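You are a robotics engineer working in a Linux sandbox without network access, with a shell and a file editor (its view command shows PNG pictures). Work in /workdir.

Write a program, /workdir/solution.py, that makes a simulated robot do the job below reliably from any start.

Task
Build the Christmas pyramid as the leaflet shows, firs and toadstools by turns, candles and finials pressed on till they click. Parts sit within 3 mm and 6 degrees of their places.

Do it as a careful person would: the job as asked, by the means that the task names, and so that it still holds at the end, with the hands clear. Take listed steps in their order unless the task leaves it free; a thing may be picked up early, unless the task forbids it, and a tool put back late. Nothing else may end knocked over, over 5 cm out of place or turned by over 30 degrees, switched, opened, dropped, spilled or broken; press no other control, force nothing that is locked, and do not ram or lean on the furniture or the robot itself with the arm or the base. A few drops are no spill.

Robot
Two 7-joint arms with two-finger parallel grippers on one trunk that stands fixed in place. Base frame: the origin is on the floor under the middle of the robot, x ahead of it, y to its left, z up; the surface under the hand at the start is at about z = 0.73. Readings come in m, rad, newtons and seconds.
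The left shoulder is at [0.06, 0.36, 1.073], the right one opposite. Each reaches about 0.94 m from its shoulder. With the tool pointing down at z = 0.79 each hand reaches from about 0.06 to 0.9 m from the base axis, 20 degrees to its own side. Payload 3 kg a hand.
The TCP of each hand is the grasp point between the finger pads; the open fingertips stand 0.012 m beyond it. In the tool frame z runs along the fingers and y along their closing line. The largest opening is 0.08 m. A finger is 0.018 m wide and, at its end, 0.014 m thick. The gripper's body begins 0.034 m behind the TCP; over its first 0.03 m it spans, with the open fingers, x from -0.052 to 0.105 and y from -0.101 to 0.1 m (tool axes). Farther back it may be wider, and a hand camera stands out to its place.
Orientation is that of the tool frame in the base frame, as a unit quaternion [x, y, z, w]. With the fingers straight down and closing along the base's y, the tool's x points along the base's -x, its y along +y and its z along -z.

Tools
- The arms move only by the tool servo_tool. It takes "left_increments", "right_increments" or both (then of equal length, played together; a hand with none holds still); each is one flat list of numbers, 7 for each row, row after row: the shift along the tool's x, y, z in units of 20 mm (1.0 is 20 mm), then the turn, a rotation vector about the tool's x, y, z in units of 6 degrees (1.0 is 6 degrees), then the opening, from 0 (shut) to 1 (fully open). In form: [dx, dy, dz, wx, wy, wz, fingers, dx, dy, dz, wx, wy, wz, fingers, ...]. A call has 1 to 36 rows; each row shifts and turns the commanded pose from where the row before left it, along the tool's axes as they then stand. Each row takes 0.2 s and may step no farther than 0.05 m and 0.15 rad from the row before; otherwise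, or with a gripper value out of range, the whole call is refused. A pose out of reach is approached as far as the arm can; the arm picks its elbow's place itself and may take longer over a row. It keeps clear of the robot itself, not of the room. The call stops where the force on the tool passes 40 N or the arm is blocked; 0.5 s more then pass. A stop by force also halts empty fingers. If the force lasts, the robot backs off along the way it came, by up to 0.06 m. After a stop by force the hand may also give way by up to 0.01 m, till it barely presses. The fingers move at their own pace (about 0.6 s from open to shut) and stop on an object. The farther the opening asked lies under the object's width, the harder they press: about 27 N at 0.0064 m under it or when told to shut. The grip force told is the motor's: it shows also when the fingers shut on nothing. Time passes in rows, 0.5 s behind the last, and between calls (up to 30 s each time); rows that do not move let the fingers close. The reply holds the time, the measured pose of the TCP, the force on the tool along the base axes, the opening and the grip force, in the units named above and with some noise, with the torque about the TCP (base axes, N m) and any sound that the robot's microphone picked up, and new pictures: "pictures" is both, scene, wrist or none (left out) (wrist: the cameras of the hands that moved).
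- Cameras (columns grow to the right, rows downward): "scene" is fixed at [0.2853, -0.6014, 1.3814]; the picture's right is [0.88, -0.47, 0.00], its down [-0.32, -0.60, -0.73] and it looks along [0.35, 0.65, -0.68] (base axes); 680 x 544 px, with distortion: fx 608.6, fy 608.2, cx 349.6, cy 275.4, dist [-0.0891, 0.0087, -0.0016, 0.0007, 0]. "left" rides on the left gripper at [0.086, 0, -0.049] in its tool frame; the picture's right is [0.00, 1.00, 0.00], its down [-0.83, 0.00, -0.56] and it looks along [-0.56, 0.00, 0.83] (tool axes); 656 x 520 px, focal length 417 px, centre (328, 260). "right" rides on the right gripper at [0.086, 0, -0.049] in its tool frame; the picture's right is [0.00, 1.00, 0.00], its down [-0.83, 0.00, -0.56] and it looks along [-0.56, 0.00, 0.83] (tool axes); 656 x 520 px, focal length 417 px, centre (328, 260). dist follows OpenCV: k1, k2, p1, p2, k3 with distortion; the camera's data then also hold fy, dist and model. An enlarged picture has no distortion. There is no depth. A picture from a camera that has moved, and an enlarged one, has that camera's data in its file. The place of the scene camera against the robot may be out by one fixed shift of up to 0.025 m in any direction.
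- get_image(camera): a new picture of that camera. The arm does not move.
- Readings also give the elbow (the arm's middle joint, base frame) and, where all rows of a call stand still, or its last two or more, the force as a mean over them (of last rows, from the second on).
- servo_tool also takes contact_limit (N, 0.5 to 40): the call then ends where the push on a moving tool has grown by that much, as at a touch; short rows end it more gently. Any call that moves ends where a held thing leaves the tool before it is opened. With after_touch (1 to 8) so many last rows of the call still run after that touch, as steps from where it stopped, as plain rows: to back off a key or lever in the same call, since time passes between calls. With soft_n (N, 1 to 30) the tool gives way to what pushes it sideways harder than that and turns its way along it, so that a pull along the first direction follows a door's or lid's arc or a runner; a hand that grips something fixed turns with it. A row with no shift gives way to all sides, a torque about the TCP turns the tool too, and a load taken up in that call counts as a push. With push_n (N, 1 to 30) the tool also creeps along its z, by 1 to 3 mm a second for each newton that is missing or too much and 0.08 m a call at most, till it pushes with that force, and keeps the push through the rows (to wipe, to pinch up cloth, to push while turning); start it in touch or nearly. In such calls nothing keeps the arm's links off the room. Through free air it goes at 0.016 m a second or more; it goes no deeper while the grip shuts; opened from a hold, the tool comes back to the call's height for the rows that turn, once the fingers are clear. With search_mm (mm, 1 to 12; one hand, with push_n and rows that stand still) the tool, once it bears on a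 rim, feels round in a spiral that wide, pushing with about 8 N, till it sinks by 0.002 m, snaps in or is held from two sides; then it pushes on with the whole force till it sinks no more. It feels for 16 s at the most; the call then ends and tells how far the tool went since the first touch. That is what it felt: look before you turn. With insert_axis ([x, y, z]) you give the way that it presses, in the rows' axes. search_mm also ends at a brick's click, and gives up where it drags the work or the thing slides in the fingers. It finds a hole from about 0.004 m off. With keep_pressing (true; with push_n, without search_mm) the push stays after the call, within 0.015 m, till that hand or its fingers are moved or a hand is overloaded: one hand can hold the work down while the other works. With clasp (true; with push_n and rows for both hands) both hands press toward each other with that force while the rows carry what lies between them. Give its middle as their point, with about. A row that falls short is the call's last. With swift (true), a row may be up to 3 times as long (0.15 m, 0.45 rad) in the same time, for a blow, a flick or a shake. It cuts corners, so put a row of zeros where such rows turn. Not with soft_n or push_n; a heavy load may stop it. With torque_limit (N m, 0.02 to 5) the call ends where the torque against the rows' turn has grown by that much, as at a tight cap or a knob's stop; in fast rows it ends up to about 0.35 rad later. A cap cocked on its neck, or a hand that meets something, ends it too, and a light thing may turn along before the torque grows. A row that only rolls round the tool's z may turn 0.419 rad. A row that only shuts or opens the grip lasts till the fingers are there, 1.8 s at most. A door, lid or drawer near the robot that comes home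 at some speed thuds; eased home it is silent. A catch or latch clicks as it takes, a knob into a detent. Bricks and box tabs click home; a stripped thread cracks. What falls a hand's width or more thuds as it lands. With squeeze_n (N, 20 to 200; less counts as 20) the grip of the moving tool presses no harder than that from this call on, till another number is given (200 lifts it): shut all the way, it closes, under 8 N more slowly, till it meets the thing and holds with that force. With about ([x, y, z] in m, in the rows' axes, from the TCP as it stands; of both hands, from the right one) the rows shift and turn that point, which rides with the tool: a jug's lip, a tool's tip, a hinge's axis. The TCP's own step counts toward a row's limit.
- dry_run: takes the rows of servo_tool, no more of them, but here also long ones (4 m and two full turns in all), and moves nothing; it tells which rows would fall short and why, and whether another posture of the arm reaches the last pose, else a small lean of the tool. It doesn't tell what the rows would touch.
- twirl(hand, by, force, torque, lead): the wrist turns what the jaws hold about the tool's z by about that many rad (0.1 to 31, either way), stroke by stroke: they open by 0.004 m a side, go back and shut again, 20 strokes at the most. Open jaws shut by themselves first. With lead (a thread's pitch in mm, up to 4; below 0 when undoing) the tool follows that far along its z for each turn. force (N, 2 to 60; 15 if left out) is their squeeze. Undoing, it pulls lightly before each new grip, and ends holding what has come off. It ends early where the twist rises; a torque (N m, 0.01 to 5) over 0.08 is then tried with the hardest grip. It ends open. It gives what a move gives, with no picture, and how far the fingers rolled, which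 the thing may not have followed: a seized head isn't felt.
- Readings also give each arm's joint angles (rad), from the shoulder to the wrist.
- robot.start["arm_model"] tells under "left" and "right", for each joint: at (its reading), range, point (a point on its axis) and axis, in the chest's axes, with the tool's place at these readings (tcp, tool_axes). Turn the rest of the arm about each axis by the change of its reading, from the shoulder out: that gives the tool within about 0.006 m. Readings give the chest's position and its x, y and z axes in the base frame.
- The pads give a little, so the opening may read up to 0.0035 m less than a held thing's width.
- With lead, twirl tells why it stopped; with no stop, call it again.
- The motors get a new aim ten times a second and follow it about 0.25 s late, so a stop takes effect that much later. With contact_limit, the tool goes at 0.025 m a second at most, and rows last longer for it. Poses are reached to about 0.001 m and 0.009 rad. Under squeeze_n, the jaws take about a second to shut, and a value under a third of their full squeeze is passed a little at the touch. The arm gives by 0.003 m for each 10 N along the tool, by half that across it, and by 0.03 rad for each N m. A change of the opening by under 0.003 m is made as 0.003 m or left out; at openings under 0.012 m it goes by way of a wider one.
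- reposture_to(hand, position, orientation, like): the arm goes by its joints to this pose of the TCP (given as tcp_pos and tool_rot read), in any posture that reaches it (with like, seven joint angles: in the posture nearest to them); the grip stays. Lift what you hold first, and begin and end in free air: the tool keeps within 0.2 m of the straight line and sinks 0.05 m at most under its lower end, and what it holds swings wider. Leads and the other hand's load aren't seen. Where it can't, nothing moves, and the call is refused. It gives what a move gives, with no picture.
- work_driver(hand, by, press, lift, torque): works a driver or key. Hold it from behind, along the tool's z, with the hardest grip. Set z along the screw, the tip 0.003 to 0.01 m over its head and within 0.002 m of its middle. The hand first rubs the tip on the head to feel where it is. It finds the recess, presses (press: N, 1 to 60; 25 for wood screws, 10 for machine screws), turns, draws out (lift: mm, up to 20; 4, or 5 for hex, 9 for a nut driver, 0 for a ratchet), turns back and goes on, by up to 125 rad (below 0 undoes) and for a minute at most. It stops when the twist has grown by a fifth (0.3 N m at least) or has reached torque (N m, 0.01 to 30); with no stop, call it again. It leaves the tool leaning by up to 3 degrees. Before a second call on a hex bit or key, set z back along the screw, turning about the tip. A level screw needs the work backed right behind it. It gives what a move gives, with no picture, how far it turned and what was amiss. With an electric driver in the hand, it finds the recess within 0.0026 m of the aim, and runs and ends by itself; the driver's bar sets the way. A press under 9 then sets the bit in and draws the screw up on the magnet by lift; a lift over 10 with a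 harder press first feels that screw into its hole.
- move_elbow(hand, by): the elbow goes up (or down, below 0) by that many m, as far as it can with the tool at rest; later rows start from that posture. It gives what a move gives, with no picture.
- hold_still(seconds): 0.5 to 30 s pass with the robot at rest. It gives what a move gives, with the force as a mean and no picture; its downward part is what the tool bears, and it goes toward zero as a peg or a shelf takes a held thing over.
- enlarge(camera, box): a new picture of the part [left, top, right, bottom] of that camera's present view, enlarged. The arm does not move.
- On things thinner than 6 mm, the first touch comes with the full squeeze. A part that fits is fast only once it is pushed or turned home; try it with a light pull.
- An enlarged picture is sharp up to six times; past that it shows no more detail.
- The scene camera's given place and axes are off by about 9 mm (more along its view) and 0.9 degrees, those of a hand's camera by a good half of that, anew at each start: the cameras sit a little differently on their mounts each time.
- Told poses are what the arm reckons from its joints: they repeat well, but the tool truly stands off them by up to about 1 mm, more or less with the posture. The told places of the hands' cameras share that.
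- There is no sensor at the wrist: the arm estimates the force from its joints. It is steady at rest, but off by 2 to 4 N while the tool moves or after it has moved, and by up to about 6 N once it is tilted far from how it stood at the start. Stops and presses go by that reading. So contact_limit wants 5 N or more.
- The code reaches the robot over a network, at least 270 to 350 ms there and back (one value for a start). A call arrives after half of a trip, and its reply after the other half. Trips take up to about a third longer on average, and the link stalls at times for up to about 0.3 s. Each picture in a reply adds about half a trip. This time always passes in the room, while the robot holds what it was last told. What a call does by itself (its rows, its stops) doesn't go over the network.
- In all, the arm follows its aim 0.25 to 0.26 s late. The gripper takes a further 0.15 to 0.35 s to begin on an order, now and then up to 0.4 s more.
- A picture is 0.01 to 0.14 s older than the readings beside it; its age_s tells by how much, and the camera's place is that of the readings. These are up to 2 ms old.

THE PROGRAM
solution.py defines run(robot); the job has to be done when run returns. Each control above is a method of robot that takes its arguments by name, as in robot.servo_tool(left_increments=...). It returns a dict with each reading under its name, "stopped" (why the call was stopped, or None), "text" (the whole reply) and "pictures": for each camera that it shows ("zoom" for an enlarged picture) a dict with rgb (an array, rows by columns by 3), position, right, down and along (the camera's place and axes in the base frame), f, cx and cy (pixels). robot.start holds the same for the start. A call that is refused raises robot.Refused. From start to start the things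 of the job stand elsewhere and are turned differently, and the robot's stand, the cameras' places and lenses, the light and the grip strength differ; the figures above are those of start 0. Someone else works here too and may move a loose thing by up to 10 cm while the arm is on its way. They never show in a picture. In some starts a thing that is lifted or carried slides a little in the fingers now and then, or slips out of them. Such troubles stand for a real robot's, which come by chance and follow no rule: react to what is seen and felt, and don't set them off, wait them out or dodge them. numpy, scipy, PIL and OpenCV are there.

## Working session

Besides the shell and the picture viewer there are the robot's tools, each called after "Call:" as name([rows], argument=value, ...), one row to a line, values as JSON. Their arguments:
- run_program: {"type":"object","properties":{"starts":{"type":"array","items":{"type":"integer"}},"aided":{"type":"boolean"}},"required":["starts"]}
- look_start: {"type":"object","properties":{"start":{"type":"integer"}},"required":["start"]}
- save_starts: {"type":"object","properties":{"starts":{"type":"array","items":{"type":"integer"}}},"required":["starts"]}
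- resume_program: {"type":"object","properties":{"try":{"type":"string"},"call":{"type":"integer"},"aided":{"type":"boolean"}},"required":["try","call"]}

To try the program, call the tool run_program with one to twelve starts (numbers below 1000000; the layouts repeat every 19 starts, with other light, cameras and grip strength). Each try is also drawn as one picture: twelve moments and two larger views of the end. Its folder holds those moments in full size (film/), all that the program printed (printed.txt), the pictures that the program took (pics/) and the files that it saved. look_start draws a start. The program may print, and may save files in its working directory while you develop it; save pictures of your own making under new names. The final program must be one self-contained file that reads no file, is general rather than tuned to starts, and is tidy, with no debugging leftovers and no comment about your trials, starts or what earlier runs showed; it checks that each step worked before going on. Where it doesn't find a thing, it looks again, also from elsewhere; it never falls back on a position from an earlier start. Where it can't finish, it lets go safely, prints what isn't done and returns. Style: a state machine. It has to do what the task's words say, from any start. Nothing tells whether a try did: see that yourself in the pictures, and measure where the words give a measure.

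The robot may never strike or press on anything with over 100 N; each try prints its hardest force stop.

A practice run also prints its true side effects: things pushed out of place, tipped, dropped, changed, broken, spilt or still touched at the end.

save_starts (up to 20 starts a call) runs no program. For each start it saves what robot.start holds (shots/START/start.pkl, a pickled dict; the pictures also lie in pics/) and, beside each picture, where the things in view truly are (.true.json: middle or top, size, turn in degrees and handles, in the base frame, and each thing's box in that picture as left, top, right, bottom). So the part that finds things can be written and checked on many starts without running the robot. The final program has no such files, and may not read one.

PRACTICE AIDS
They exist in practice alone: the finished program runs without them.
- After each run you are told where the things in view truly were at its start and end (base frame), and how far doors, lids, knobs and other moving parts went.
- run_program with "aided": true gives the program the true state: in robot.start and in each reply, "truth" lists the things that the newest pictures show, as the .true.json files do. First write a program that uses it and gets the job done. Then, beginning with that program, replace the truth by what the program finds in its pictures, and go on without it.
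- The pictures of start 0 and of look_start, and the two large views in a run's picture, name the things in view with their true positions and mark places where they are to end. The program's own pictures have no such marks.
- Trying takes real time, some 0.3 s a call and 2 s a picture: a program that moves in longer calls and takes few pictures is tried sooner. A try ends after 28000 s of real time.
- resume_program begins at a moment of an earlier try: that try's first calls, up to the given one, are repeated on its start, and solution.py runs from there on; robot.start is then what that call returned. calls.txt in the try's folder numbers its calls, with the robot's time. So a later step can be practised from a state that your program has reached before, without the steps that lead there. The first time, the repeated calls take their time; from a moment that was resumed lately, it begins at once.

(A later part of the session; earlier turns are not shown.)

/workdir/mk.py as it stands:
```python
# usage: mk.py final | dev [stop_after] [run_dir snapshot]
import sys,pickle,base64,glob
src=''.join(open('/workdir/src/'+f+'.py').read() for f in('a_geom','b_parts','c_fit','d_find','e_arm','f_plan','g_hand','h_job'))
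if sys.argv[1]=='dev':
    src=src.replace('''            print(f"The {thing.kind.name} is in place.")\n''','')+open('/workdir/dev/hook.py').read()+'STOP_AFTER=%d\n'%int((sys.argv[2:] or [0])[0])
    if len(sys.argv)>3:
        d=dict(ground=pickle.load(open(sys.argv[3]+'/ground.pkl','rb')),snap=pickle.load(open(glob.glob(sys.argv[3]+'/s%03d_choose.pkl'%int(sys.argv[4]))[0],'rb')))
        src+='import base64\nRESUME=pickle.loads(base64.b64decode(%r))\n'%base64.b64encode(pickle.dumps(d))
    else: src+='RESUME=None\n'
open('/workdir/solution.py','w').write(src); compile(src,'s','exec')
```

```bash
cd /workdir; cat src/e_arm.py src/g_hand.py; cat dev/hook.py; cat dev/lg.sh
```

```text
# ------------------------------------------------------------------ the arms' geometry

class Chain:
    """The joints of one arm."""

    EASY = np.array([0.0, 0.3, 0.0, 1.9, 0.0, 1.2, -0.8])

    def __init__(self, start, hand):
        model = start["arm_model"][hand]
        chest = pose(start["chest position"], Rotation.from_matrix(np.array(start["chest axes"]).T).as_matrix())
        self.zero = np.array(model["at"])
        self.low, self.high = (np.array(model["range"]) + (0.14, -0.14)).T
        self.low[3] = 0.72
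        self.points = apply(chest, model["point"])
        self.axes = unit(model["axis"]) @ chest[:3, :3].T
        self.cross = np.array([np.cross(np.eye(3), axis) for axis in self.axes])
        self.tool = chest @ pose(model["tcp"], Rotation.from_matrix(np.array(model["tool_axes"]).T).as_matrix())
        self.samples = np.random.default_rng(0).uniform((-1.2, -0.6, -0.7, 0.9, -1.9, -0.4, -3.5),
                                                        (1.2, 1.3, 0.7, 2.7, 1.9, 2.4, 1.9), (12000, 7))
        tools = self.forward(self.samples)[0]
        self.samples = self.samples[(np.abs(tools[:, 2, 3] - 0.92) < 0.25) & (tools[:, 0, 3] > 0.25)]
        self.features = self.describe(self.forward(self.samples)[0])

    @staticmethod
    def describe(tools):
        return np.hstack([tools[:, :3, 3] * 4, tools[:, :3, 0], tools[:, :3, 2]]).astype(np.float32)

    def forward(self, joints):
        """For rows of joint angles: the tool's poses, and a point and the direction of each joint's axis."""
        joints = np.atleast_2d(joints)
        moved = np.tile(np.eye(4), (len(joints), 1, 1))
        points, axes = np.empty((2, len(joints), 7, 3))
        for i, cross in enumerate(self.cross):
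            rot = moved[:, :3, :3]
            points[:, i], axes[:, i] = rot @ self.points[i] + moved[:, :3, 3], rot @ self.axes[i]
            angle = (joints[:, i] - self.zero[i])[:, None, None]
            moved[:, :3, :3] = rot @ (np.eye(3) + np.sin(angle) * cross + (1 - np.cos(angle)) * (cross @ cross))
            moved[:, :3, 3] = points[:, i] - moved[:, :3, :3] @ self.points[i]
        return moved @ self.tool, points, axes

    def solve(self, targets, seeds=None, in_need=False):
        """Joint angles for the tool's poses, and which were reached. From seeds, the joints move least.

        In need, they may use up most of the reserve that is kept at the ends of their ranges.
        """
        targets, low, high = np.reshape(targets, (-1, 4, 4)), self.low - 0.11 * in_need, self.high + 0.11 * in_need
        if seeds is None:
            nearness = self.describe(targets) @ self.features.T - np.sum(self.features ** 2, 1) / 2
            joints, easing = self.samples[np.argmax(nearness, 1)], np.r_[np.full(14, 0.3), np.zeros(8)]
        else:
            joints, easing = np.array(np.broadcast_to(seeds, (len(targets), 7))), np.zeros(12)
        for ease in easing:
            tools, points, axes = self.forward(joints)
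            error = np.hstack([targets[:, :3, 3] - tools[:, :3, 3],
                               np.cross(tools[:, :3, :3], targets[:, :3, :3], axis=1).sum(2) * 0.15])
            across = np.concatenate([np.cross(axes, tools[:, None, :3, 3] - points), axes * 0.3], 2)
            free = np.where((joints <= low) | (joints >= high), 0.05, 1.0)[:, :, None]
            jacobian = np.swapaxes(across, 1, 2)
            drift = -ease * self.strain(joints)[1][:, :, None]
            step = drift + across * free @ np.linalg.solve(jacobian @ (across * free) + np.eye(6) * 1e-4,
                                                           error[:, :, None] - jacobian @ drift)
            step = step[:, :, 0] / np.maximum(1, np.abs(step).max(1) / 0.4)
            joints = np.clip(joints + step, low, high)
        return joints, norm(error) < 0.3 * MM

    def strain(self, joints):
        """How awkward postures are, an arm at full stretch most of all, and the slope along which to ease them."""
        weights = np.array([0.1, 0, 0.5, 0, 0.1, 0, 0.02])
        under, over = np.maximum(self.low + 0.35 - joints, 0), np.maximum(joints - self.high + 0.35, 0)
        cost = np.sum(weights * (joints - self.EASY) ** 2 / 2 + 4 * (under ** 2 + over ** 2) / 2, -1)
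        return cost + 25 * under[..., 3] ** 2, weights * (joints - self.EASY) + 4 * (over - under)

    def links(self, joints):
        """Balls round the forearm from the elbow on, round the shell on its side, and round the wrist."""
        tools, points, axes = self.forward(joints)
        elbow, wrist, head = points[:, 3], points[:, 5], tools[:, :3, 3] - tools[:, :3, 2] * 0.205
        line = [elbow + (wrist - elbow) * share for share in np.linspace(0, 1, 7)]
        inward = axes[:, 4] * np.sign(self.axes[4] @ (self.points[3] - self.points[5]))
        shell = [wrist + inward * back - axes[:, 5] * out for back, out in ((0, 0.078), (0.07, 0.072), (0.14, 0.06))]
        middles = np.stack(line + shell + [(wrist + head) / 2, head], 1)
        radii = np.array([0.08] * 7 + [0.066, 0.06, 0.055, 0.07, 0.07])
        return np.dstack([middles, np.broadcast_to(radii, middles.shape[:2])])


def hand_boxes(opening):
    """The +y half of a hand as rounded boxes in the tool's frame, with room to spare: middles, halves, radii."""
    o = opening / 2 / MM
    rows = np.array([(-7, 7, o + 2, o + 12, -5, 10, 3), (-8, 8, o + 5, o + 18, -14, -5, 3.5),
                     (-9, 9, o + 10, o + 24, -34, -14, 4), (-27, 27, -1, 97, -100, -39, 8),
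                     (-40, 40, -1, 92, -160, -105, 10), (-51, 0, -1, 17, -80, -44, 4),
                     (40, 75, -1, 1, -82, -66, 12), (83, 91, -1, 5, -62, -54, 18)]) * MM
    low, high = rows[:, 0:6:2], rows[:, 1:6:2]
    return (low + high) / 2, (high - low) / 2, rows[:, 6]


def hand_gap(tools, opening, balls, first_box=0):
    """For each of the tool's poses, the least gap between the hand and the balls."""
    gap = np.full(len(tools), 0.1)
    if len(tools) and len(balls):
        low, high = tools[:, :3, 3].min(0) - 0.2, tools[:, :3, 3].max(0) + 0.2
        balls = balls[np.all((balls[:, :3] > low) & (balls[:, :3] < high), 1)].astype(np.float32)
        local = (balls[:, :3] - tools[:, None, :3, 3].astype(np.float32)) @ tools[:, :3, :3].astype(np.float32)
        x, y, z = local[..., 0], np.abs(local[..., 1]), local[..., 2]
        for middle, half, radius in list(zip(*(part.astype(np.float32) for part in hand_boxes(opening))))[first_box:]:
            squares = sum(np.maximum(np.abs(v - m) - h, 0) ** 2 for v, m, h in zip((x, y, z), middle, half))
            gap = np.minimum(gap, np.min(np.sqrt(squares) - balls[:, 3], 1, initial=1) - radius)
    return gap


def hand_corners(opening):
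    """Balls at the corners of the hand's boxes and along the fingertips' outer edges, in the tool's frame."""
    middles, halves, radii = hand_boxes(opening)
    signs = np.array(list(itertools.product((-1, 1), repeat=3)))
    half = np.column_stack([(middles[:, None] + halves[:, None] * signs).reshape(-1, 3), np.repeat(radii, 8)])
    half = np.vstack([half, np.array([(x, opening / 2 / MM + 13, 10, 3) for x in (-7, -2.3, 2.3, 7)]) * MM])
    return np.vstack([half, half * (1, -1, 1, 1)])


def carried(poses, balls):
    """The balls as they stand at each of the poses."""
    middles = balls[:, :3] @ np.swapaxes(poses[..., :3, :3], -1, -2) + poses[..., None, :3, 3]
    return np.concatenate([middles, np.broadcast_to(balls[:, 3:], middles.shape[:-1] + (1,))], -1)


def ball_gap(sets, balls):
    """For each set of balls, its least gap to the other balls."""
    gap = np.full(len(sets), 0.1)
    if sets.size and len(balls):
        reach = sets[..., 3].max() + balls[:, 3].max() + 0.03
        low, high = sets[..., :3].min((0, 1)) - reach, sets[..., :3].max((0, 1)) + reach
        balls = balls[np.all((balls[:, :3] > low) & (balls[:, :3] < high), 1)]
        own, other = sets[..., :3], balls[:, :3]
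        squares = np.sum(own ** 2, -1)[..., None] + np.sum(other ** 2, 1) - 2 * own @ other.T
        gap = np.min(np.sqrt(np.maximum(squares, 0)) - balls[:, 3] - sets[..., 3:], (1, 2), initial=0.1)
    return gap


def tool_frame(bearing, tilt, camera_up=False):
    """The fingers lean by tilt from straight down toward the bearing; the camera is behind them, or else ahead."""
    way = heading(bearing)
    z = math.sin(tilt) * way - math.cos(tilt) * UP
    x = (math.cos(tilt) * way + math.sin(tilt) * UP) * (1 if camera_up else -1)
    return np.column_stack([x, np.cross(z, x), z])


# ------------------------------------------------------------------ driving a hand

WIDE_OPEN = 80 * MM


class Trouble(Exception):
    """A step did not work out; the message says what was seen or felt."""


class Hand:
    """One arm with its gripper and camera.

    load is the thing that it holds, and grasp its pose in the tool. trust tells after how many more
    troubles the load is set down to be taken afresh. pops are where the tool was when a catch was heard to let go.
    """

    def __init__(self, robot, name):
        self.robot, self.name = robot, name
        self.side = 1 if name == "left" else -1
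        self.chain = Chain(robot.start, name)
        self.mount, self.cast, self.bias, self.offset = np.eye(4), None, np.zeros(3), np.zeros(3)
        self.load, self.grasp, self.width, self.trust, self.clicked, self.pops = None, None, 0.0, 0, False, []
        self.read(robot.start)
        self.jaws = self.opening

    def read(self, reply, aim=None):
        """Takes in a reply. Poses are kept as the camera's data have them, which differ from the TCP's by offset."""
        key = self.name + "_"
        told = pose(reply[key + "tcp_pos"], Rotation.from_quat(reply[key + "tool_rot"]).as_matrix())
        self.joints, self.opening = np.array(reply[key + "joint angles"]), reply[key + "opening"]
        self.force, self.stopped = np.array(reply[key + "force"]), reply.get("stopped")
        for sound in re.findall("snap|click|pop", "".join(re.findall("heard:.*", reply["text"]))):
            self.clicked = sound != "pop"
            if not self.clicked:
                self.pops.append(told[:3, 3])
        picture = (reply.get("pictures") or {}).get(self.name)
        self.view = picture and self.develop(picture, self.opening)
        lag = np.eye(4) if aim is None or self.stopped else inverse(shifted(told, self.offset)) @ aim
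        if self.view:
            self.offset = self.view.tool[:3, 3] - told[:3, 3]
        self.tool = shifted(told, self.offset)
        distance, angle = apart(np.eye(4), lag)
        self.aim = blend(self.tool, self.tool @ lag, 1 / max(1, distance / (2 * MM), angle / (0.7 * DEG)))

    @property
    def holding(self):
        return self.opening > 0.45 * self.width

    def look(self):
        """A picture with the hand at rest."""
        if not self.view:
            self.glide((self.aim, MM), picture=True)
        return self.view

    def glance(self):
        """A quick picture of what lies beyond the hand and its load."""
        view = self.develop(self.robot.get_image(camera=self.name)["pictures"][self.name], self.opening)
        if self.load:
            view.screens.append(Body(self.load.shape, view.tool @ self.grasp))
        return view

    def develop(self, picture, opening):
        return View(picture, opening, self.mount, self.cast, self.bias)

    def glide(self, *legs, picture=False, **options):
        """Moves the tool along straight legs, each given as its end and the length of its rows."""
        poses = [self.aim]
        for end, pace in legs:
            distance, angle = apart(poses[-1], end)
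            count = max(1, math.ceil(max(distance / pace, angle / min(0.12, pace * 10)) - 0.01))
            poses += [blend(poses[-1], end, (k + 1) / count) for k in range(count)]
        steps = [inverse(a) @ b for a, b in zip(poses, poses[1:])]
        fingers = min(1.0, self.jaws / WIDE_OPEN)
        rows = [[*(step[:3, 3] / 0.02), *(rotvec(step[:3, :3]) / (6 * DEG)), fingers] for step in steps]
        for first in range(0, len(rows), 36):
            last = min(first + 36, len(rows))
            options[self.name + "_increments"] = np.ravel(rows[first:last]).tolist()
            options["pictures"] = "wrist" if picture and last == len(rows) else "none"
            self.read(self.robot.servo_tool(**options), poses[last])
            if self.stopped:
                break

    def feel(self, push):
        """Feels round on a rim till the load sinks in, and then pushes it straight down with that force."""
        rows = {self.name + "_increments": [0] * 6 + [self.jaws / WIDE_OPEN]}
        self.read(self.robot.servo_tool(**rows, push_n=push, search_mm=3, insert_axis=(-self.aim[2, :3]).tolist(),
                                        pictures="none"))

    def set_jaws(self, opening, picture=False):
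        self.jaws = opening
        self.glide((self.aim, MM), picture=picture)

    def swing(self, joints):
        """Moves straight from posture to posture."""
        tool = self.chain.forward(joints)[0][0]
        reply = self.robot.reposture_to(hand=self.name, position=tool[:3, 3].tolist(), like=joints.tolist(),
                                        orientation=Rotation.from_matrix(tool[:3, :3]).as_quat().tolist())
        self.read(reply, shifted(tool, self.offset))

    def balls(self):
        """Balls round the arm and the hand, for the other arm to keep clear of."""
        hand = np.array([(0, y, -0.07, 0.07) for y in (-0.07, 0, 0.07)] + [(0, 0, 0, 0.07), (0.08, 0, -0.06, 0.04)])
        return np.vstack([self.chain.links(self.joints)[0], carried(self.tool, hand)])


# ---- development hooks (not part of the final program)
import pickle, time, os, zlib, traceback
LOG=open('log.txt','w'); NV=[0]; TRUTH={}; JOB=[None]
np.set_printoptions(precision=1,suppress=True,linewidth=200)
def log(*a): print(*a,file=LOG,flush=True)
class Spy:
    def __init__(s,r): s.r=r; s.start=r.start; s.Refused=r.Refused; s.n=0; s.t=0; s.truth=r.start.get('truth')
    def __getattr__(s,name):
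        f=getattr(s.r,name)
        def g(**k):
            try: r=f(**k)
            except s.Refused as e: s.n+=1; log('   REFUSED',name,e); raise
            s.n+=1; s.t=r.get('t',s.t)
            if r.get('truth'): s.truth=r['truth']
            h=k.get('hand') or ('left' if 'left_increments' in k else 'right')
            if name=='servo_tool':
                extra=[l for l in r['text'].split('\n') if not l.startswith(('t:','left','right','chest','truth','stopped'))]
                log('   #%d servo %s rows %d lim %s -> z %.1f F %s open %.1f'%(s.n,h[0],len(k[h+'_increments'])//7,k.get('contact_limit') or k.get('push_n') and 'FEEL',r[h+'_tcp_pos'][2]*1e3-730,r[h+'_force'],r[h+'_opening']*1e3),(r.get('stopped') or '')[:160 if k.get('push_n') else 75],extra or '')
            elif name=='reposture_to': log('   #%d swing %s'%(s.n,h[0]),np.array(r[h+'_tcp_pos'])*1e3,'qerr %.2f'%np.abs(np.array(k['like'])-r[h+'_joint angles']).max(),'open %.1f'%(r[h+'_opening']*1e3),r.get('stopped') or '')
            return r
        return g
_vinit=View.__init__
def vinit(self,picture,opening,mount=np.eye(4),cast=None,bias=np.zeros(3)):
    _vinit(self,picture,opening,mount,cast,bias); NV[0]+=1; self.n=NV[0]; j=JOB[0]
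    if j:
        pic=dict(picture); pic['rgb']=cv2.imencode('.png',np.asarray(picture['rgb']),[cv2.IMWRITE_PNG_COMPRESSION,1])[1]
        pickle.dump(dict(pic=pic,opening=opening,mount=mount,cast=cast,bias=bias,truth=j.robot.truth,call=j.robot.n),open('v%03d.pkl'%self.n,'wb'))
View.__init__=vinit
KN={'pyramid foot':FOOT,'pyramid turntable':TURNTABLE,'little fir':FIR,'toadstool':TOADSTOOL,'cross beam':BEAM,'turned pillar':PILLAR,'vane wheel':VANE,'red finial':FINIAL,'pyramid candle':CANDLE}
def err(t):
    c=apply(t.pose,t.kind.middle); tt=[x for x in JOB[0].robot.truth or () if KN.get(x['name']) is t.kind]
    if not tt: return ''
    x=min(tt,key=lambda x:norm(c-x['centre'])); return 'err %s tilt %.0f/%d z0 %.0f'%((c-x['centre'])*1e3,angle_between(UP,t.pose[:3,2])/DEG,x['tilt'],x['foot_top_z'][0]*1e3-730)
def snap(j):
    sc=j.scene
    return dict(things=[(t.kind.name,t.pose,t in sc.built,t.slot and (sc.things.index(t.slot.holder),t.slot.point,t.slot.number)) for t in sc.things],built=[sc.things.index(t) for t in sc.built],potted=[t.shape is t.kind.potted for t in sc.things],rings=[r.pose for r in sc.rings],fast=[t.fast for t in sc.things],
        bias=[h.bias for h in j.hands],hands=[(h.joints,h.mount,h.cast,h.grasp,h.load and h.load in sc.things and sc.things.index(h.load),h.width,h.jaws) for h in j.hands],middle=j.middle,hand=j.hands.index(j.hand),view=NV[0],call=j.robot.n)
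def wrap_state(name):
    f=getattr(Job,name)
    def g(self):
        t0=time.process_time(); log('%s t=%.0f call %d view %d'%(name.upper(),self.robot.t,self.robot.n,NV[0]))
        if self.scene and self.scene.things: pickle.dump(snap(self),open('s%03d_%s.pkl'%(self.robot.n,name),'wb'))
        known=list(self.scene.things) if self.scene else []
        try: r=f(self)
        except Trouble as e: log('  TROUBLE',e); raise
        if name in('search','review','inspect'): log('    forgot',[t.kind.name for t in known if t not in self.scene.things],'missing',[k.name for k in self.scene.missing()])
        if name=='survey': g_=self.scene.ground; pickle.dump(zlib.compress(pickle.dumps(g_.__dict__)),open('ground.pkl','wb'))
        if name in('survey','search','review','inspect'):
            for t in self.scene.things:
              if name=='survey' or t not in known or t.score<0.6: log('    ',t.kind.name,'%.2f'%t.score,t.pose[:3,3]*1e3,'axis',t.pose[:3,2]*10,err(t))
        if name=='choose' and self.carry and r in(self.approach,self.convey):
            c=self.carry; log('  plan',c.thing.kind.name,c.pick.hand.name,'cost %.1f'%c.cost,'twist %.0f'%(c.twist/DEG),'slot' if c.goal.slot else 'spot' if c.shove is None else 'SHOVE %s'%(c.shove*1e3),'tilts %.0f/%.0f'%(angle_between(-UP,c.pick.tool[:3,2])/DEG,angle_between(-UP,c.place.tool[:3,2])/DEG),'up' if c.place.tool[2,0]>0 else 'low','at',c.pick.grasp.tool[:3,3]*1e3,'open %.0f'%(c.pick.opening*1e3))
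        if name in('approach','check'): log('  ',self.carry.thing.kind.name,err(self.carry.thing))
        if name=='check' and self.carry.goal.slot: t=self.carry.thing; log('   off slot',(t.pose[:3,3]-self.carry.goal.slot.pose[:3,3])*1e3)
        if time.process_time()-t0>2: log('   cpu %.1f'%(time.process_time()-t0))
        return r
    g.__name__=name; setattr(Job,name,g)
for _n in 'orient survey review search choose gauge approach lower shove grip twist lift convey aim insert press tamp release check recover inspect unload give_up finish'.split():
    if hasattr(Job,_n): wrap_state(_n)
_refit=refit
def refit(thing,view,*a,**k):
    p0=thing.pose; q=_refit(thing,view,*a,**k); d=inverse(view.tool)@thing.pose@inverse(p0)@view.tool
    log('    refit v%d q %.2f'%(view.n,q),d[:3,3]*1e3,rotvec(d[:3,:3])/DEG,err(thing)); return q
_sight=Scene.sight
def sight(self,view):
    QS.clear(); p0=self.built[0].pose; r=_sight(self,view); f=self.built[0]
    log('    sight v%d %s q %.2f'%(view.n,r,max(QS)),(f.pose[:3,3]-p0[:3,3])*1e3,err(f),*['tt lean %s yaw %.0f'%(t.pose[:2,2]*178,yaw_of(t.pose)/DEG) for t in self.placed(TURNTABLE)]); return r
Scene.sight=sight
QS=[]; _fp=Scene.fit_pyramid
def fp(self,*a): r=_fp(self,*a); QS.append(r[0]); return r
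Scene.fit_pyramid=fp
_confirm=Search.confirm
def confirm(self,start,rough=False,**k):
    t=_confirm(self,start,rough,**k)
    if not rough: log('    confirm %s v%s score %.2f moved'%(t.kind.name,[v.n for v in self.views],t.score),(t.heart-start.heart)*1e3,'potted'*(t.shape is t.kind.potted))
    return t
Search.confirm=confirm
_observe=Job.observe
def observe(self):
    _observe(self); h=self.hand
    if self.carry.goal.slot: log('    lag',(h.aim-h.tool)[:3,3]*1e3,'off',(h.tool@h.grasp-self.wanted(0)@h.grasp)[:3,3]*1e3)
Job.observe=observe
_ms=Scene.measure_sway
def ms(self,views):
    r=_ms(self,views); T=JOB[0].robot.truth or (); t=[x for x in T if 'turntable' in x['name']]; f=[x for x in T if 'foot' in x['name']]
    log('    SWAY',r,self.sway*1e3,[(2e3*(np.array(a['centre'])-b['centre'])[:2],a['tilt']) for a,b in zip(t,f)]); return r
Scene.measure_sway=ms
_height=Job.height
def height(self): h=_height(self); log('    height %.1f'%(h*1e3)); return h
Job.height=height
def run(robot):
    j=Job(Spy(robot)); JOB[0]=j; t0=time.time()
    if RESUME:
        j.scene=Scene(Ground.__new__(Ground)); j.scene.ground.__dict__=pickle.loads(zlib.decompress(RESUME['ground'])); j.planner=Planner(j.scene,j.hands); S=RESUME['snap']
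        K={k.name:k for k in Scene.KINDS}; j.scene.things=[Thing(K[n],p) for n,p,_,_ in S['things']]; j.scene.built=[j.scene.things[i] for i in S['built']]
        for t,(_,_,_,sl) in zip(j.scene.things,S['things']): t.slot=sl and Slot(j.scene.things[sl[0]],sl[1]/MM,sl[2])
        for h,(_,m,c,g,l,w,jw) in zip(j.hands,S['hands']): h.mount,h.cast,h.grasp,h.width,h.jaws,h.view=m,c,g,w,jw,None; h.load=None if l is None else j.scene.things[l]
        for h,b in zip(j.hands,S.get('bias',())): h.bias=b
        for t,p in zip(j.scene.things,S.get('potted',())): t.shape=t.kind.potted if p else t.shape
        for k,t in enumerate(j.scene.things): t.score=1; t.fast=S['fast'][k] if 'fast' in S else t.fast or t in j.scene.built; t.pose=pose(t.pose[:3,3],turn(rotvec(t.pose[:3,:3])))
        j.scene.ground.offboard=cv2.distanceTransform(1-j.scene.ground.boards,cv2.DIST_L2,5)*Ground.CELL
        j.scene.rings=[Thing(RING,p) for p in S.get('rings',())]
        j.middle=S['middle']; j.hand=j.hands[S['hand']]; j.orient=j.choose
    if STOP_AFTER:
        ch=j.choose
        def choose():
            return None if len(j.scene.built)>=STOP_AFTER else ch()
        j.choose=choose
        if RESUME: j.orient=choose
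    try: j.run()
    except Exception: log(traceback.format_exc()); print(traceback.format_exc()[-700:])
    print('sim %.0f real %.0f cpu %.0f calls %d views %d '%(j.robot.t,time.time()-t0,time.process_time(),j.robot.n,NV[0]))
#!/bin/sh
grep -v "swing\|^CONVEY\|^LIFT\|^RECOVER\|^GRIP\|^LOWER\|^RELEASE\|^CHOOSE\|^INSERT\|lim None\|^    height" runs/$1/log.txt | cut -c1-190
```

```bash
cd /workdir; cat src/f_plan.py
```

```text
# ------------------------------------------------------------------ planning

FINGER_ROOM, LETTING_GO, TRAVEL_GAP, TALLEST = 6 * MM, 4 * MM, 16 * MM, 190 * MM
# The gaps that a route keeps, the best first, each with how fast it has to open out from the route's ends.
MARGINS = ((28 * MM, 0.2), (TRAVEL_GAP, 0.12), (TRAVEL_GAP, 0.02))
LONGEST_SWING = 1.0  # the arm keeps to the line between two postures only if no joint turns much more than this
BEAM_ROLL = 30 * DEG  # a beam that leans on something is taken by two opposite edges


class Grasp:
    """The tool's pose in a part's frame, and the part's width between the pads.

    Only firm ones serve for building. slant is how far the fingers' closing line may be off the level.
    """

    def __init__(self, tool, width, cost=0.0, firm=True, slant=0.4):
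        self.tool, self.width, self.cost, self.firm, self.slant = tool, width, cost, firm, slant


@functools.lru_cache(maxsize=None)
def grasps(kind):
    """All the ways to hold a kind, but for the turn about its axis."""
    found = []

    def add(point, rot, width, cost, firm=True):
        tool = pose(np.multiply(point, MM) - rot[:, 2] * 3 * MM, rot)
        blind = kind.turned and angle_between(UP, inverse(tool @ LENS)[:3, 3]) > 38 * DEG
        found.append(Grasp(tool, width, cost + 2 * blind, firm))

    leans = [(0, False)] + list(itertools.product(np.arange(15, 140, 15) * DEG, (False, True)))
    for (rank, (height, width)), (lean, camera_up) in itertools.product(enumerate(kind.grips), leans):
        rot, cost, height = tool_frame(0, lean, camera_up), 0.4 * rank + 0.5 * lean ** 2, height / MM
        if kind is FOOT:
            for k in range(12 * (lean < 40 * DEG)):
                add(UP * (height + 4 * math.sin(lean)), tool_frame(k * 15 * DEG, lean, camera_up), width, cost)
        elif kind is BEAM:
            for along in (-60, -45, -30, 0, 30) * int(lean < 50 * DEG):
                over = UP * (5 + 4 * math.sin(lean))
                add(over + (along, 0, height), rot, width, cost)
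                for rolled in (turn((-BEAM_ROLL, 0, 0)), turn((BEAM_ROLL, 0, 0))):
                    add(rolled @ over + (along, 0, height), rolled @ rot, width + 2.3 * MM, cost + 2, False)
        elif kind is VANE:
            add(UP * (height + 5 * math.sin(lean)), rot, width, cost)
        else:
            add((0, 0, height), rot, width, cost)
            for out in (3, 5.5) * int(lean > 20 * DEG):
                add((-out, 0, height), rot, width, cost + 0.1 * out)
    for (height, width), lean, camera_up in itertools.product(kind.makeshifts, (60, 90, 120), (False, True)):
        for out in (0, 3, 5, 7):
            add((-out, 0, height / MM), tool_frame(0, lean * DEG, camera_up), width, 1.5 + 0.03 * out ** 2, False)
    if kind is FINIAL:
        for out in (0, 3, 5.5):
            add((-out, 0, 11.5), np.array([[0, 0, 1.0], [1, 0, 0], [0, 1, 0]]), 23 * MM, 2, False)
    return [grasp for grasp in found
            if hand_gap(grasp.tool[None], grasp.width + 2 * FINGER_ROOM, kind.balls) > -0.5 * MM]


@functools.lru_cache(maxsize=None)
def cages(kind):
    """The ways to reach over a lying part with the open fingers, their tips just under its top."""
    width = kind.grips[-1][1]
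    rots = [tool_frame(0, lean * DEG, camera_up) for lean in (75, 90, 105) for camera_up in (False, True)]
    return [Grasp(pose(kind.middle + UP * along * MM - rot[:, 2] * (width / 2 - depth * MM + 12 * MM), rot), width,
                  (8 - depth) / 3 + abs(along) / 10, slant=0.1)
            for rot in rots for depth in (8, 6.5, 5, 3.5) for along in (0, -5, 5)]


class Way:
    """How a hand holds a part at one place: the tool's pose, and its posture when it hovers over that by rise."""

    def __init__(self, hand, grasp, tool, room, rise, joints, cost):
        self.hand, self.grasp, self.tool, self.rise, self.joints, self.cost = hand, grasp, tool, rise, joints, cost
        self.opening = grasp.width + 2 * room


class Goal:
    """A pose to bring a part to: a slot of the pyramid, or else a free spot, on which it comes to lie at rest."""

    def __init__(self, at, slot=None, cost=0.0, rest=None):
        self.pose, self.slot, self.cost, self.rest = at, slot, cost, at if rest is None else rest


class Carry:
    """A thing, how it is picked up, and how it is set down at a goal.

    With twist the turntable is turned by that angle instead, and with shove the thing is pushed by that step.
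    """

    def __init__(self, thing, pick, goal, place, later=0.0, twist=0.0, shove=None):
        self.thing, self.pick, self.goal, self.place, self.twist, self.shove = thing, pick, goal, place, twist, shove
        self.cost = pick.cost + place.cost + goal.cost + later + thing.failures[pick.hand, pick.grasp]


def cheapest(options):
    return min(filter(None, options), key=lambda option: option.cost, default=None)


class Planner:
    """Works out how the hands can take things and get about in the scene."""

    def __init__(self, scene, hands):
        self.scene, self.hands = scene, hands

    def hand_room(self, tools, opening, balls):
        """The least gap between the hand at each pose and the ground or the balls."""
        return np.minimum(self.scene.ground.gap(carried(tools, hand_corners(opening))), hand_gap(tools, opening, balls))

    def room(self, sets, balls):
        return np.minimum(self.scene.ground.gap(sets), ball_gap(sets, balls))

    def ways(self, hand, thing, at, room, before):
        """The best way for each grasp of the thing at that pose, with that room beside each pad.

        before gives the grasps to try, each with the posture from which the arm comes.
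        """
        kind, balls, chain, choice = thing.kind, self.scene.balls(thing), hand.chain, list(before)
        if norm(at[:3, 3] - chain.points[0]) > 1.03 or not choice:
            return {}
        spins = np.array([0, math.pi])
        if kind.turned:
            tilt = angle_between(UP, at[:3, 2])
            at = pose(at[:3, 3], turn(UP * math.atan2(at[1, 2], at[0, 2])) @ turn((0, tilt, 0)))
            spins = np.arange(0, 360, 15 if tilt < 0.5 else 5) * DEG
        which = np.repeat(np.arange(len(choice)), len(spins))
        widths, costs, slants = np.array([(grasp.width, grasp.cost, grasp.slant) for grasp in choice])[which].T
        tools = at @ spun(np.resize(spins, len(which)), np.array([grasp.tool for grasp in choice])[which])
        keep = np.flatnonzero((tools[:, 2, 2] < 0.05) & (np.abs(tools[:, 2, 1]) < slants * (2 if kind is BEAM else 1)))
        own = carried(at, kind.balls)
        rises = np.maximum(np.max(own[:, 2] + own[:, 3]) + 35 * MM - tools[:, 2, 3], max(kind.plug + 25 * MM, 50 * MM))
        gaps = np.full(len(tools), 0.1)
        for share in (0, 0.25, 0.5, 0.75, 1):
            for width in np.unique(widths[keep]):
                same = keep[widths[keep] == width]
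                raised = shifted(tools[same], np.outer(rises[same] * share, UP))
                gaps[same] = np.minimum(gaps[same], self.hand_room(raised, width + 2 * room, balls) - 4 * MM * share)
            keep = keep[gaps[keep] > 0]
        if not len(keep):
            return {}
        low, reached = chain.solve(tools[keep], in_need=hand.load is thing)
        keep, low = keep[reached], low[reached]
        if not len(keep):
            return {}
        high, reached = chain.solve(shifted(tools[keep], np.outer(rises[keep], UP)), low)
        reached &= np.minimum(self.room(chain.links(low), balls), self.room(chain.links(high), balls)) > 5 * MM
        total = (costs[keep] / 2 + np.maximum(chain.strain(low)[0], chain.strain(high)[0])
                 + 2 * np.maximum(1 - gaps[keep] / (7 * MM), 0) ** 2 + 3 * tools[keep, 2, 1] ** 2
                 + 0.06 * norm(high - np.array(list(before.values()))[which[keep]]))
        for width in np.unique(widths[keep]):
            tight = self.scene.ground.gap(carried(tools[keep], hand_corners(width + 2 * room + 5 * MM))) < -1 * MM
            bumped = sum(hand_gap(tools[keep], width + 2 * room, bump) < 0 for bump in thing.bumps)
            total += (widths[keep] == width) * (1.5 * tight + 2 * bumped)
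        return {choice[which[k]]: Way(hand, choice[which[k]], tools[k], room, rises[k], high[i], total[i])
                for i in np.argsort(-total) for k in [keep[i]] if reached[i]}

    def picks(self, hand, thing, at=None, choice=None):
        """The ways to pick the thing up, with less room beside the pads where there is no other. Held, it has one."""
        if hand.load is thing and at is None:
            grasp = Grasp(inverse(hand.grasp), hand.opening, firm=hand.trust > 0)
            return {grasp: Way(hand, grasp, hand.tool, 0, 0, hand.joints, 0)}
        if at is None and any(other.load for other in self.hands):
            return {}
        at, before = thing.pose if at is None else at, dict.fromkeys(choice or grasps(thing.kind), hand.joints)
        ways = {}
        for penalty, room in enumerate((FINGER_ROOM, FINGER_ROOM / 2, FINGER_ROOM / 4)):
            if all(way.cost > penalty + 0.5 or not grasp.firm for grasp, way in ways.items()):
                for grasp, way in self.ways(hand, thing, at, room, before).items():
                    way.cost += penalty
                    ways[grasp] = cheapest([way, ways.get(grasp)])
        return ways

    def places(self, hand, thing, goal, picks):
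        loose = [other.balls for other in self.scene.others(thing) if not other.slot and other.kind is not FOOT]
        if any(ball_gap(carried(goal.pose, thing.kind.balls)[None], balls) < -3 * MM for balls in loose):
            return {}
        before = {grasp: way.joints for grasp, way in picks.items() if grasp.firm or not goal.slot}
        return self.ways(hand, thing, goal.pose, LETTING_GO, before)

    def direct(self, picks, goals):
        """The best way to take one of the things to one of the goals in one grasp."""
        return cheapest(Carry(thing, ways[grasp], goal, place) for (hand, thing), ways in picks.items()
                        for goal in goals for grasp, place in self.places(hand, thing, goal, ways).items())

    def relay(self, thing, picks, goals):
        """The best way to set the thing down on a free spot from which one more grasp takes it to a goal."""
        kind, found, ends = thing.kind, [], {hand: {} for hand in self.hands}
        for hand, goal in itertools.product(self.hands, goals):
            firm = {grasp: hand.joints for grasp in grasps(kind) if grasp.firm}
            for grasp, way in self.ways(hand, thing, goal.pose, LETTING_GO, firm).items():
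                ends[hand][grasp] = cheapest([way, ends[hand].get(grasp)])
        rests, headings = [resting(kind, 0)] * (kind in (FIR, TOADSTOOL, CANDLE, FINIAL, VANE)), np.arange(8) * 45 * DEG
        for tilt, _ in kind.rests[1:3 if kind is TURNTABLE else 2] if kind is not VANE else ():
            rests += list(spun(headings, resting(kind, tilt)))
        if kind is BEAM:
            rests += list(spun(headings, resting(kind, 0, roll=BEAM_ROLL)))
        spots, usable = self.free_spots(thing, [hand for hand in self.hands if picks[hand, thing]]), set()
        for spot, rest in itertools.product(spots, rests):
            if len(usable | {tuple(spot)}) > 4:
                break
            rolls = kind not in (FIR, TOADSTOOL) and rest[2, 2] < 0.9
            at = shifted(rest, spot)
            goal = Goal(at, None, norm(spot - thing.heart) + 2 * rolls, levelled(at, spot[2]) if kind is BEAM else at)
            firsts = [(picks[hand, thing][grasp], way) for hand in self.hands
                      for grasp, way in self.places(hand, thing, goal, picks[hand, thing]).items()]
            seconds = [way.cost + ends[hand][grasp].cost for hand in self.hands if firsts and ends[hand]
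                       for grasp, way in self.ways(hand, thing, goal.rest, FINGER_ROOM,
                                                   dict.fromkeys(ends[hand], hand.joints)).items()]
            found += [Carry(thing, pick, goal, place, min(seconds, default=20) - 1) for pick, place in firsts]
            usable |= {tuple(spot) for _ in firsts}
        return cheapest(found)

    def shoving(self, thing, goals):
        """The best way to push a lying thing clear of what it lies beside, between the open fingers; or None."""
        ground, balls, found = self.scene.ground, self.scene.balls(thing), []
        if thing.upright or not thing.kind.turned:
            return None
        ways = [way for hand in self.hands for room in (LETTING_GO, LETTING_GO / 2) for way in
                self.ways(hand, thing, thing.pose, room, dict.fromkeys(cages(thing.kind), hand.joints)).values()]
        for way in ways:
            way.cost += 3 * (1 + way.tool[2, 2]) + 0.4 * (way.opening < way.grasp.width + 1.5 * LETTING_GO)
            way.cost += thing.kind in (FIR, TOADSTOOL)
        for step in np.outer((-32, -22, -12, 12, 22, 32), unit(np.cross(UP, thing.pose[:3, 2]))) * MM:
            at, track = shifted(thing.pose, step), thing.heart + np.outer((0, 1, 1.6), step)
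            inland = ground.read(ground.inland, track)
            if (np.ptp(ground.read(ground.points[..., 2], track)) > 0 or inland[-1] < min(20 * MM, inland[0])
                    or ball_gap(carried(at, thing.kind.balls)[None], balls) < 0):
                continue
            picks = {(hand, thing): self.picks(hand, thing, at) for hand in self.hands}
            after, strokes = self.direct(picks, goals), np.outer((0.3, 0.6, 1, 1.3), step)
            found += [Carry(thing, way, Goal(at), way, after.cost if after else 8, shove=step) for way in ways
                      if any(picks.values())
                      and self.hand_room(shifted(np.tile(way.tool, (4, 1, 1)), strokes), way.opening, balls).min() > 0]
        return cheapest(found)

    def twisting(self, angle):
        """How to turn the turntable by its rod, or None."""
        turntable, found = self.scene.placed(TURNTABLE)[0], []
        for hand in self.hands:
            for way in self.picks(hand, turntable, choice=grasps(TURNTABLE)[:1] + grasps(TURNTABLE)[1:3]).values():
                for twist in (angle, angle - math.copysign(2 * math.pi, angle)):
                    joints, balls = way.joints, self.scene.balls(turntable)
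                    for tool in twist_path(way.tool, turntable, twist):
                        joints, reached = hand.chain.solve(tool, joints)
                        if not reached or self.hand_room(tool[None], way.opening, balls) < 3 * MM:
                            break
                    else:
                        found.append(Carry(turntable, way, Goal(None, cost=0.1 * abs(twist)), way, twist=twist))
        return cheapest(found)

    def tamping(self, thing):
        """How to press on the top of a built part with shut fingers, or None."""
        top, taps = UP * thing.shape.corners[:, 2].max(), []
        for lean, camera_up in itertools.product((0, 15, 75, 90), (False, True)):
            rot = tool_frame(0, lean * DEG, camera_up)
            touching = (0, 0, 12) if lean < 45 else (-8.75 if camera_up else 8.75, 0, 3)
            taps.append(Grasp(pose(top - rot @ touching * MM, rot), 0, 1.5 * (lean % 90 > 0)))
        return cheapest(Carry(thing, way, Goal(thing.pose, thing.slot), way) for hand in self.hands
                        for way in self.ways(hand, thing, thing.pose, 0, dict.fromkeys(taps, hand.joints)).values())

    def next_move(self, kind):
        """The carry that best brings a part of that kind on toward its place, or None."""
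        def goals():
            return [Goal(slot.pose, slot) for slot in self.scene.slots(kind)]

        picks = {(hand, thing): self.picks(hand, thing) for hand in self.hands for thing in self.scene.loose(kind)}
        best, ends = self.direct(picks, goals()), goals()
        if kind in (FIR, TOADSTOOL) and (not best or best.cost > 2):
            for angle in np.array([1, -1, 2, -2, 3, -3, 4]) * 45 * DEG:
                self.scene.twist(angle)
                after, ends = self.direct(picks, goals()), ends + goals()
                self.scene.twist(-angle)
                if after and (not best or after.cost + (0.2 if best.twist else 1) < best.cost):
                    twist = self.twisting(angle)
                    if twist:
                        best, twist.cost = twist, after.cost
        if (not best or best.cost > 4) and not any(hand.load for hand in self.hands):
            best = cheapest([best] + [self.shoving(thing, ends) for thing in self.scene.loose(kind)])
        if not best or best.cost > 4.5 or best.shove is not None:
            movable = [thing for thing in self.scene.loose(kind) if any(picks[hand, thing] for hand in self.hands)]
            best = cheapest([best] + [self.relay(thing, picks, ends) for thing in movable[:2]])
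        return best or self.clearing(kind)

    def setting_aside(self, thing, goals):
        return self.relay(thing, {(hand, thing): self.picks(hand, thing) for hand in self.hands}, goals)

    def clearing(self, kind):
        """How to set a loose part aside that lies close to one of that kind which no hand could take; or None."""
        stuck = [thing.balls[None] for thing in self.scene.loose(kind) if thing.refusals]
        return cheapest(self.setting_aside(thing, [Goal(slot.pose, slot) for slot in self.scene.slots(other)])
                        for other in PLACES for thing in self.scene.loose(other)
                        if any(ball_gap(balls, thing.balls) < 25 * MM for balls in stuck))

    def rescue(self):
        """How to set a part that may roll off its board down on a safe spot, or None."""
        goals = [Goal(shifted(slot.pose, UP * (SHOULDER + BEAM_HEIGHT) * MM)) for slot in self.scene.slots(PILLAR)]
        return cheapest(self.setting_aside(thing, goals)
                        for thing in self.scene.brinking() if sum(thing.failures.values()) < 1.5)

    def foot_move(self):
        """How to bring the foot to a clear spot of the bare table in easy reach of both arms; None if it may stay."""
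        ground, foot = self.scene.ground, self.scene.loose(FOOT)[0]
        spots = ground.spots(10 * MM, foot.pose[:3, 3], 0.2)
        spots = spots[spots[:, 2] == TABLE_TOP]
        spots = spots[(ground.flat(spots) > 0.104) & (ground.read(ground.inland, spots) > 0.112)]
        room = self.elbow_room(spots, foot) - 0.096
        spots, room = spots[room > 8 * MM], room[room > 8 * MM]
        left, right = (norm(spots[:, :2] - hand.chain.points[0, :2]) for hand in self.hands)
        costs = 0.4 * left + 0.6 * right + 1.5 * np.maximum(0.04 - room, 0)
        goal = Goal(pose(spots[np.argmin(costs)] if len(spots) else foot.pose[:3, 3]) @ spin(-10 * DEG))
        distance, angle = apart(foot.pose, matched(foot.pose, goal.pose, False))
        if distance > 15 * MM or angle > 20 * DEG or any(hand.load for hand in self.hands):
            return self.direct({(hand, foot): self.picks(hand, foot) for hand in self.hands}, [goal])
        return None

    def elbow_room(self, spots, thing):
        """How far the spots are from all other things, seen from above."""
        balls = self.scene.balls(thing)
        return np.array([np.min(norm(balls[:, :2] - spot[:2]) - balls[:, 3], initial=1) for spot in spots])

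    def free_spots(self, thing, hands):
        """Level spots, apart from each other, with room for the thing and a hand; those that the hands reach first."""
        ground, size, chosen = self.scene.ground, min(thing.kind.size, 0.087), []
        spots = ground.spots(15 * MM)
        spots = spots[(ground.read(ground.inland, spots) > size + 35 * MM) & (spots[:, 0] < 0.9)
                      & (ground.flat(spots) > min(size + 12 * MM, 0.07))]
        room = self.elbow_room(spots, thing) - size
        worth = (np.minimum(room, 0.08) + 0.6 * np.minimum(ground.read(ground.inland, spots), 0.1)
                 + 5 * np.minimum(ground.flat(spots) - size - 12 * MM, 0)
                 - 0.25 * norm(spots[:, :2] - (0.3, thing.heart[1] / 2)))
        stretch = np.array([norm(spots[:, :2] - hand.chain.points[0, :2]) for hand in hands])
        for k in np.argsort(np.maximum(np.min(stretch, 0, initial=2) - 0.74, 0) - worth):
            if room[k] > 20 * MM and len(chosen) < 9 and all(norm(spots[k] - spot) > 0.11 for spot in chosen):
                chosen.append(spots[k])
        return chosen if hands else []

    def unloading(self, hand):
        """A posture in which the hand has its load over a free spot, however that is turned then; or None."""
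        carry = self.setting_aside(hand.load, [])
        postures = [carry.place.joints] if carry else []
        for spot, rot in itertools.product(self.free_spots(hand.load, [hand]), (hand.tool[:3, :3], tool_frame(0, 0))):
            over = spot + UP * TALLEST - rot @ apply(hand.grasp, hand.load.kind.middle)
            joints, reached = hand.chain.solve(pose(over, rot))
            postures += list(joints[reached])
        return next((joints for joints in postures if self.route(hand, joints) is not None), None)

    def viewpoint(self, hand, point, bearing, tilt, distance):
        """A clear posture from which the camera looks at the point, as near as can be to the given view; or None."""
        changes = sorted(itertools.product((0, 1, -1, 2, -2), (0, 1, 2, 3, 4.5), (0, 1, 2, 3)),
                         key=lambda change: sum(map(abs, change)))
        rots = [tool_frame(bearing + a * 15 * DEG, tilt + b * 10 * DEG) for a, b, _ in changes]
        joints, reached = hand.chain.solve([pose(point - rot @ (LENS[:3, 2] * (distance + 0.04 * c) + LENS[:3, 3]), rot)
                                            for rot, (_, _, c) in zip(rots, changes)])
        reached &= self.clearances(hand, joints, self.obstacles(hand))[1] > 25 * MM
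        return joints[np.argmax(reached)] if reached.any() else None

    def obstacles(self, hand):
        return np.vstack([self.scene.balls(hand.load)] + [other.balls() for other in self.hands if other is not hand])

    def clearances(self, hand, joints, balls):
        """For rows of joint angles: the tool's poses, and the least gap of the arm, the hand and its load."""
        tools = hand.chain.forward(joints)[0]
        gaps = np.minimum(self.hand_room(tools, hand.opening, balls), self.room(hand.chain.links(joints), balls))
        if hand.load:
            gaps = np.minimum(gaps, self.room(carried(tools @ hand.grasp, hand.load.kind.balls), balls))
        return tools, gaps

    def passable(self, hand, a, b, balls, ends, end_gaps, margin):
        """Whether the arm can go straight from posture to posture. Near the route's ends, smaller gaps will do."""
        count, (gap, widening) = 3 + int(np.abs(b - a) @ (0.7, 0.7, 0.4, 0.5, 0.3, 0.3, 0.13) / 0.02), margin
        shares = np.linspace(0, 1, count)[:, None]
        points = hand.chain.forward(a + (b - a) * shares)[0][:, :3, 3]
        line = points[0] + (points[-1] - points[0]) * shares
        if points[:, 2].min() < line[:, 2].min() - 0.035 or norm(points - line).max() > 0.15:
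            return False
        for part in np.array_split(shares, 1 + count // 10):
            tools, gaps = self.clearances(hand, a + (b - a) * part, balls)
            away = tools[:, None, :3] - ends[:, :3]
            away = norm(away[..., 3]) + 0.05 * norm(norm(away[..., :3]))
            if np.any(gaps < np.minimum(gap, np.min(end_gaps - 2 * MM + widening * away, 1))):
                return False
        return True

    def route(self, hand, goal, barred=()):
        """The postures, a short swing apart, through which the arm gets to the goal posture; or None.

        None of barred may be the first.
        """
        balls, nodes = self.obstacles(hand), np.array([hand.joints, goal])
        ends, end_gaps = self.clearances(hand, nodes, balls)
        end_gaps[1] = max(end_gaps[1], 2 * MM)
        seeds = [hand.joints + (goal - hand.joints) * share for share in (0, 1, 0.25, 0.5, 0.75)]
        middles = hand.chain.forward(seeds)[0]
        middles[2:, :3, 3] = [blend(*ends, share)[:3, 3] for share in (0.25, 0.5, 0.75)]
        lifts = [(0, 0, 0.04), (0, 0, 0.09), (0, 0, 0.15), (-0.03, 0, 0.22), (-0.12, 0, 0.12), (-0.12, 0, 0.28)]
        backs = [shifted(middles[:2] @ pose(-UP * back), UP * lift) for back, lift in ((0.04, 0.02), (0.08, 0.08))]
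        nodes = np.vstack([nodes, hand.chain.solve(np.vstack([shifted(middles, lift) for lift in lifts] + backs),
                                                   seeds * len(lifts) + seeds[:2] * len(backs))[0]])
        tools, gaps = self.clearances(hand, nodes, balls)
        points = tools[:, :3, 3]
        costs = 0.5 + np.abs(nodes[:, None] - nodes).max(2) + 2 * norm(points[:, None] - points)
        costs[:, 2:][:, gaps[2:] < min(TRAVEL_GAP, end_gaps.min() - 2 * MM)] = np.inf
        for bar in barred:
            costs[0, [norm(swings(nodes[0], node)[0] - bar) < 0.1 for node in nodes]] = np.inf
        for margin in MARGINS:
            path = shortest_path(costs, lambda i, j: self.passable(hand, *nodes[[i, j]], balls, ends, end_gaps, margin))
            if path:
                return np.vstack([swings(nodes[i], nodes[j]) for i, j in path])
        return None


def shortest_path(costs, passable):
    """The edges of the cheapest way from node 0 to node 1, or None. Only promising edges are tried."""
    costs, passable = costs.copy(), functools.lru_cache(maxsize=None)(passable)
    for _ in range(150):
        lengths, before = dijkstra(costs, indices=0, return_predecessors=True)
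        if np.isinf(lengths[1]):
            break
        path = [(before[1], 1)]
        while path[0][0]:
            path.insert(0, (before[path[0][0]], path[0][0]))
        blocked = next((edge for edge in path if not passable(*edge)), None)
        if not blocked:
            return path
        costs[blocked] = np.inf
    return None


def swings(a, b):
    """The postures that split the line from one posture to another into short swings."""
    return np.linspace(a, b, 2 + int(np.abs(b - a).max() / LONGEST_SWING))[1:]


def twist_path(tool, turntable, angle):
    """The tool's poses as it turns the turntable."""
    axis = pose(turntable.pose[:3, 3])
    return axis @ spun(np.linspace(0, angle, 2 + int(abs(angle) / 0.3))[1:], inverse(axis) @ tool)
```

```bash
cd /workdir; python3 mk.py dev; df -h . | tail -1
```

```text
/dev/vda        252G   11G   71G  13% /
```

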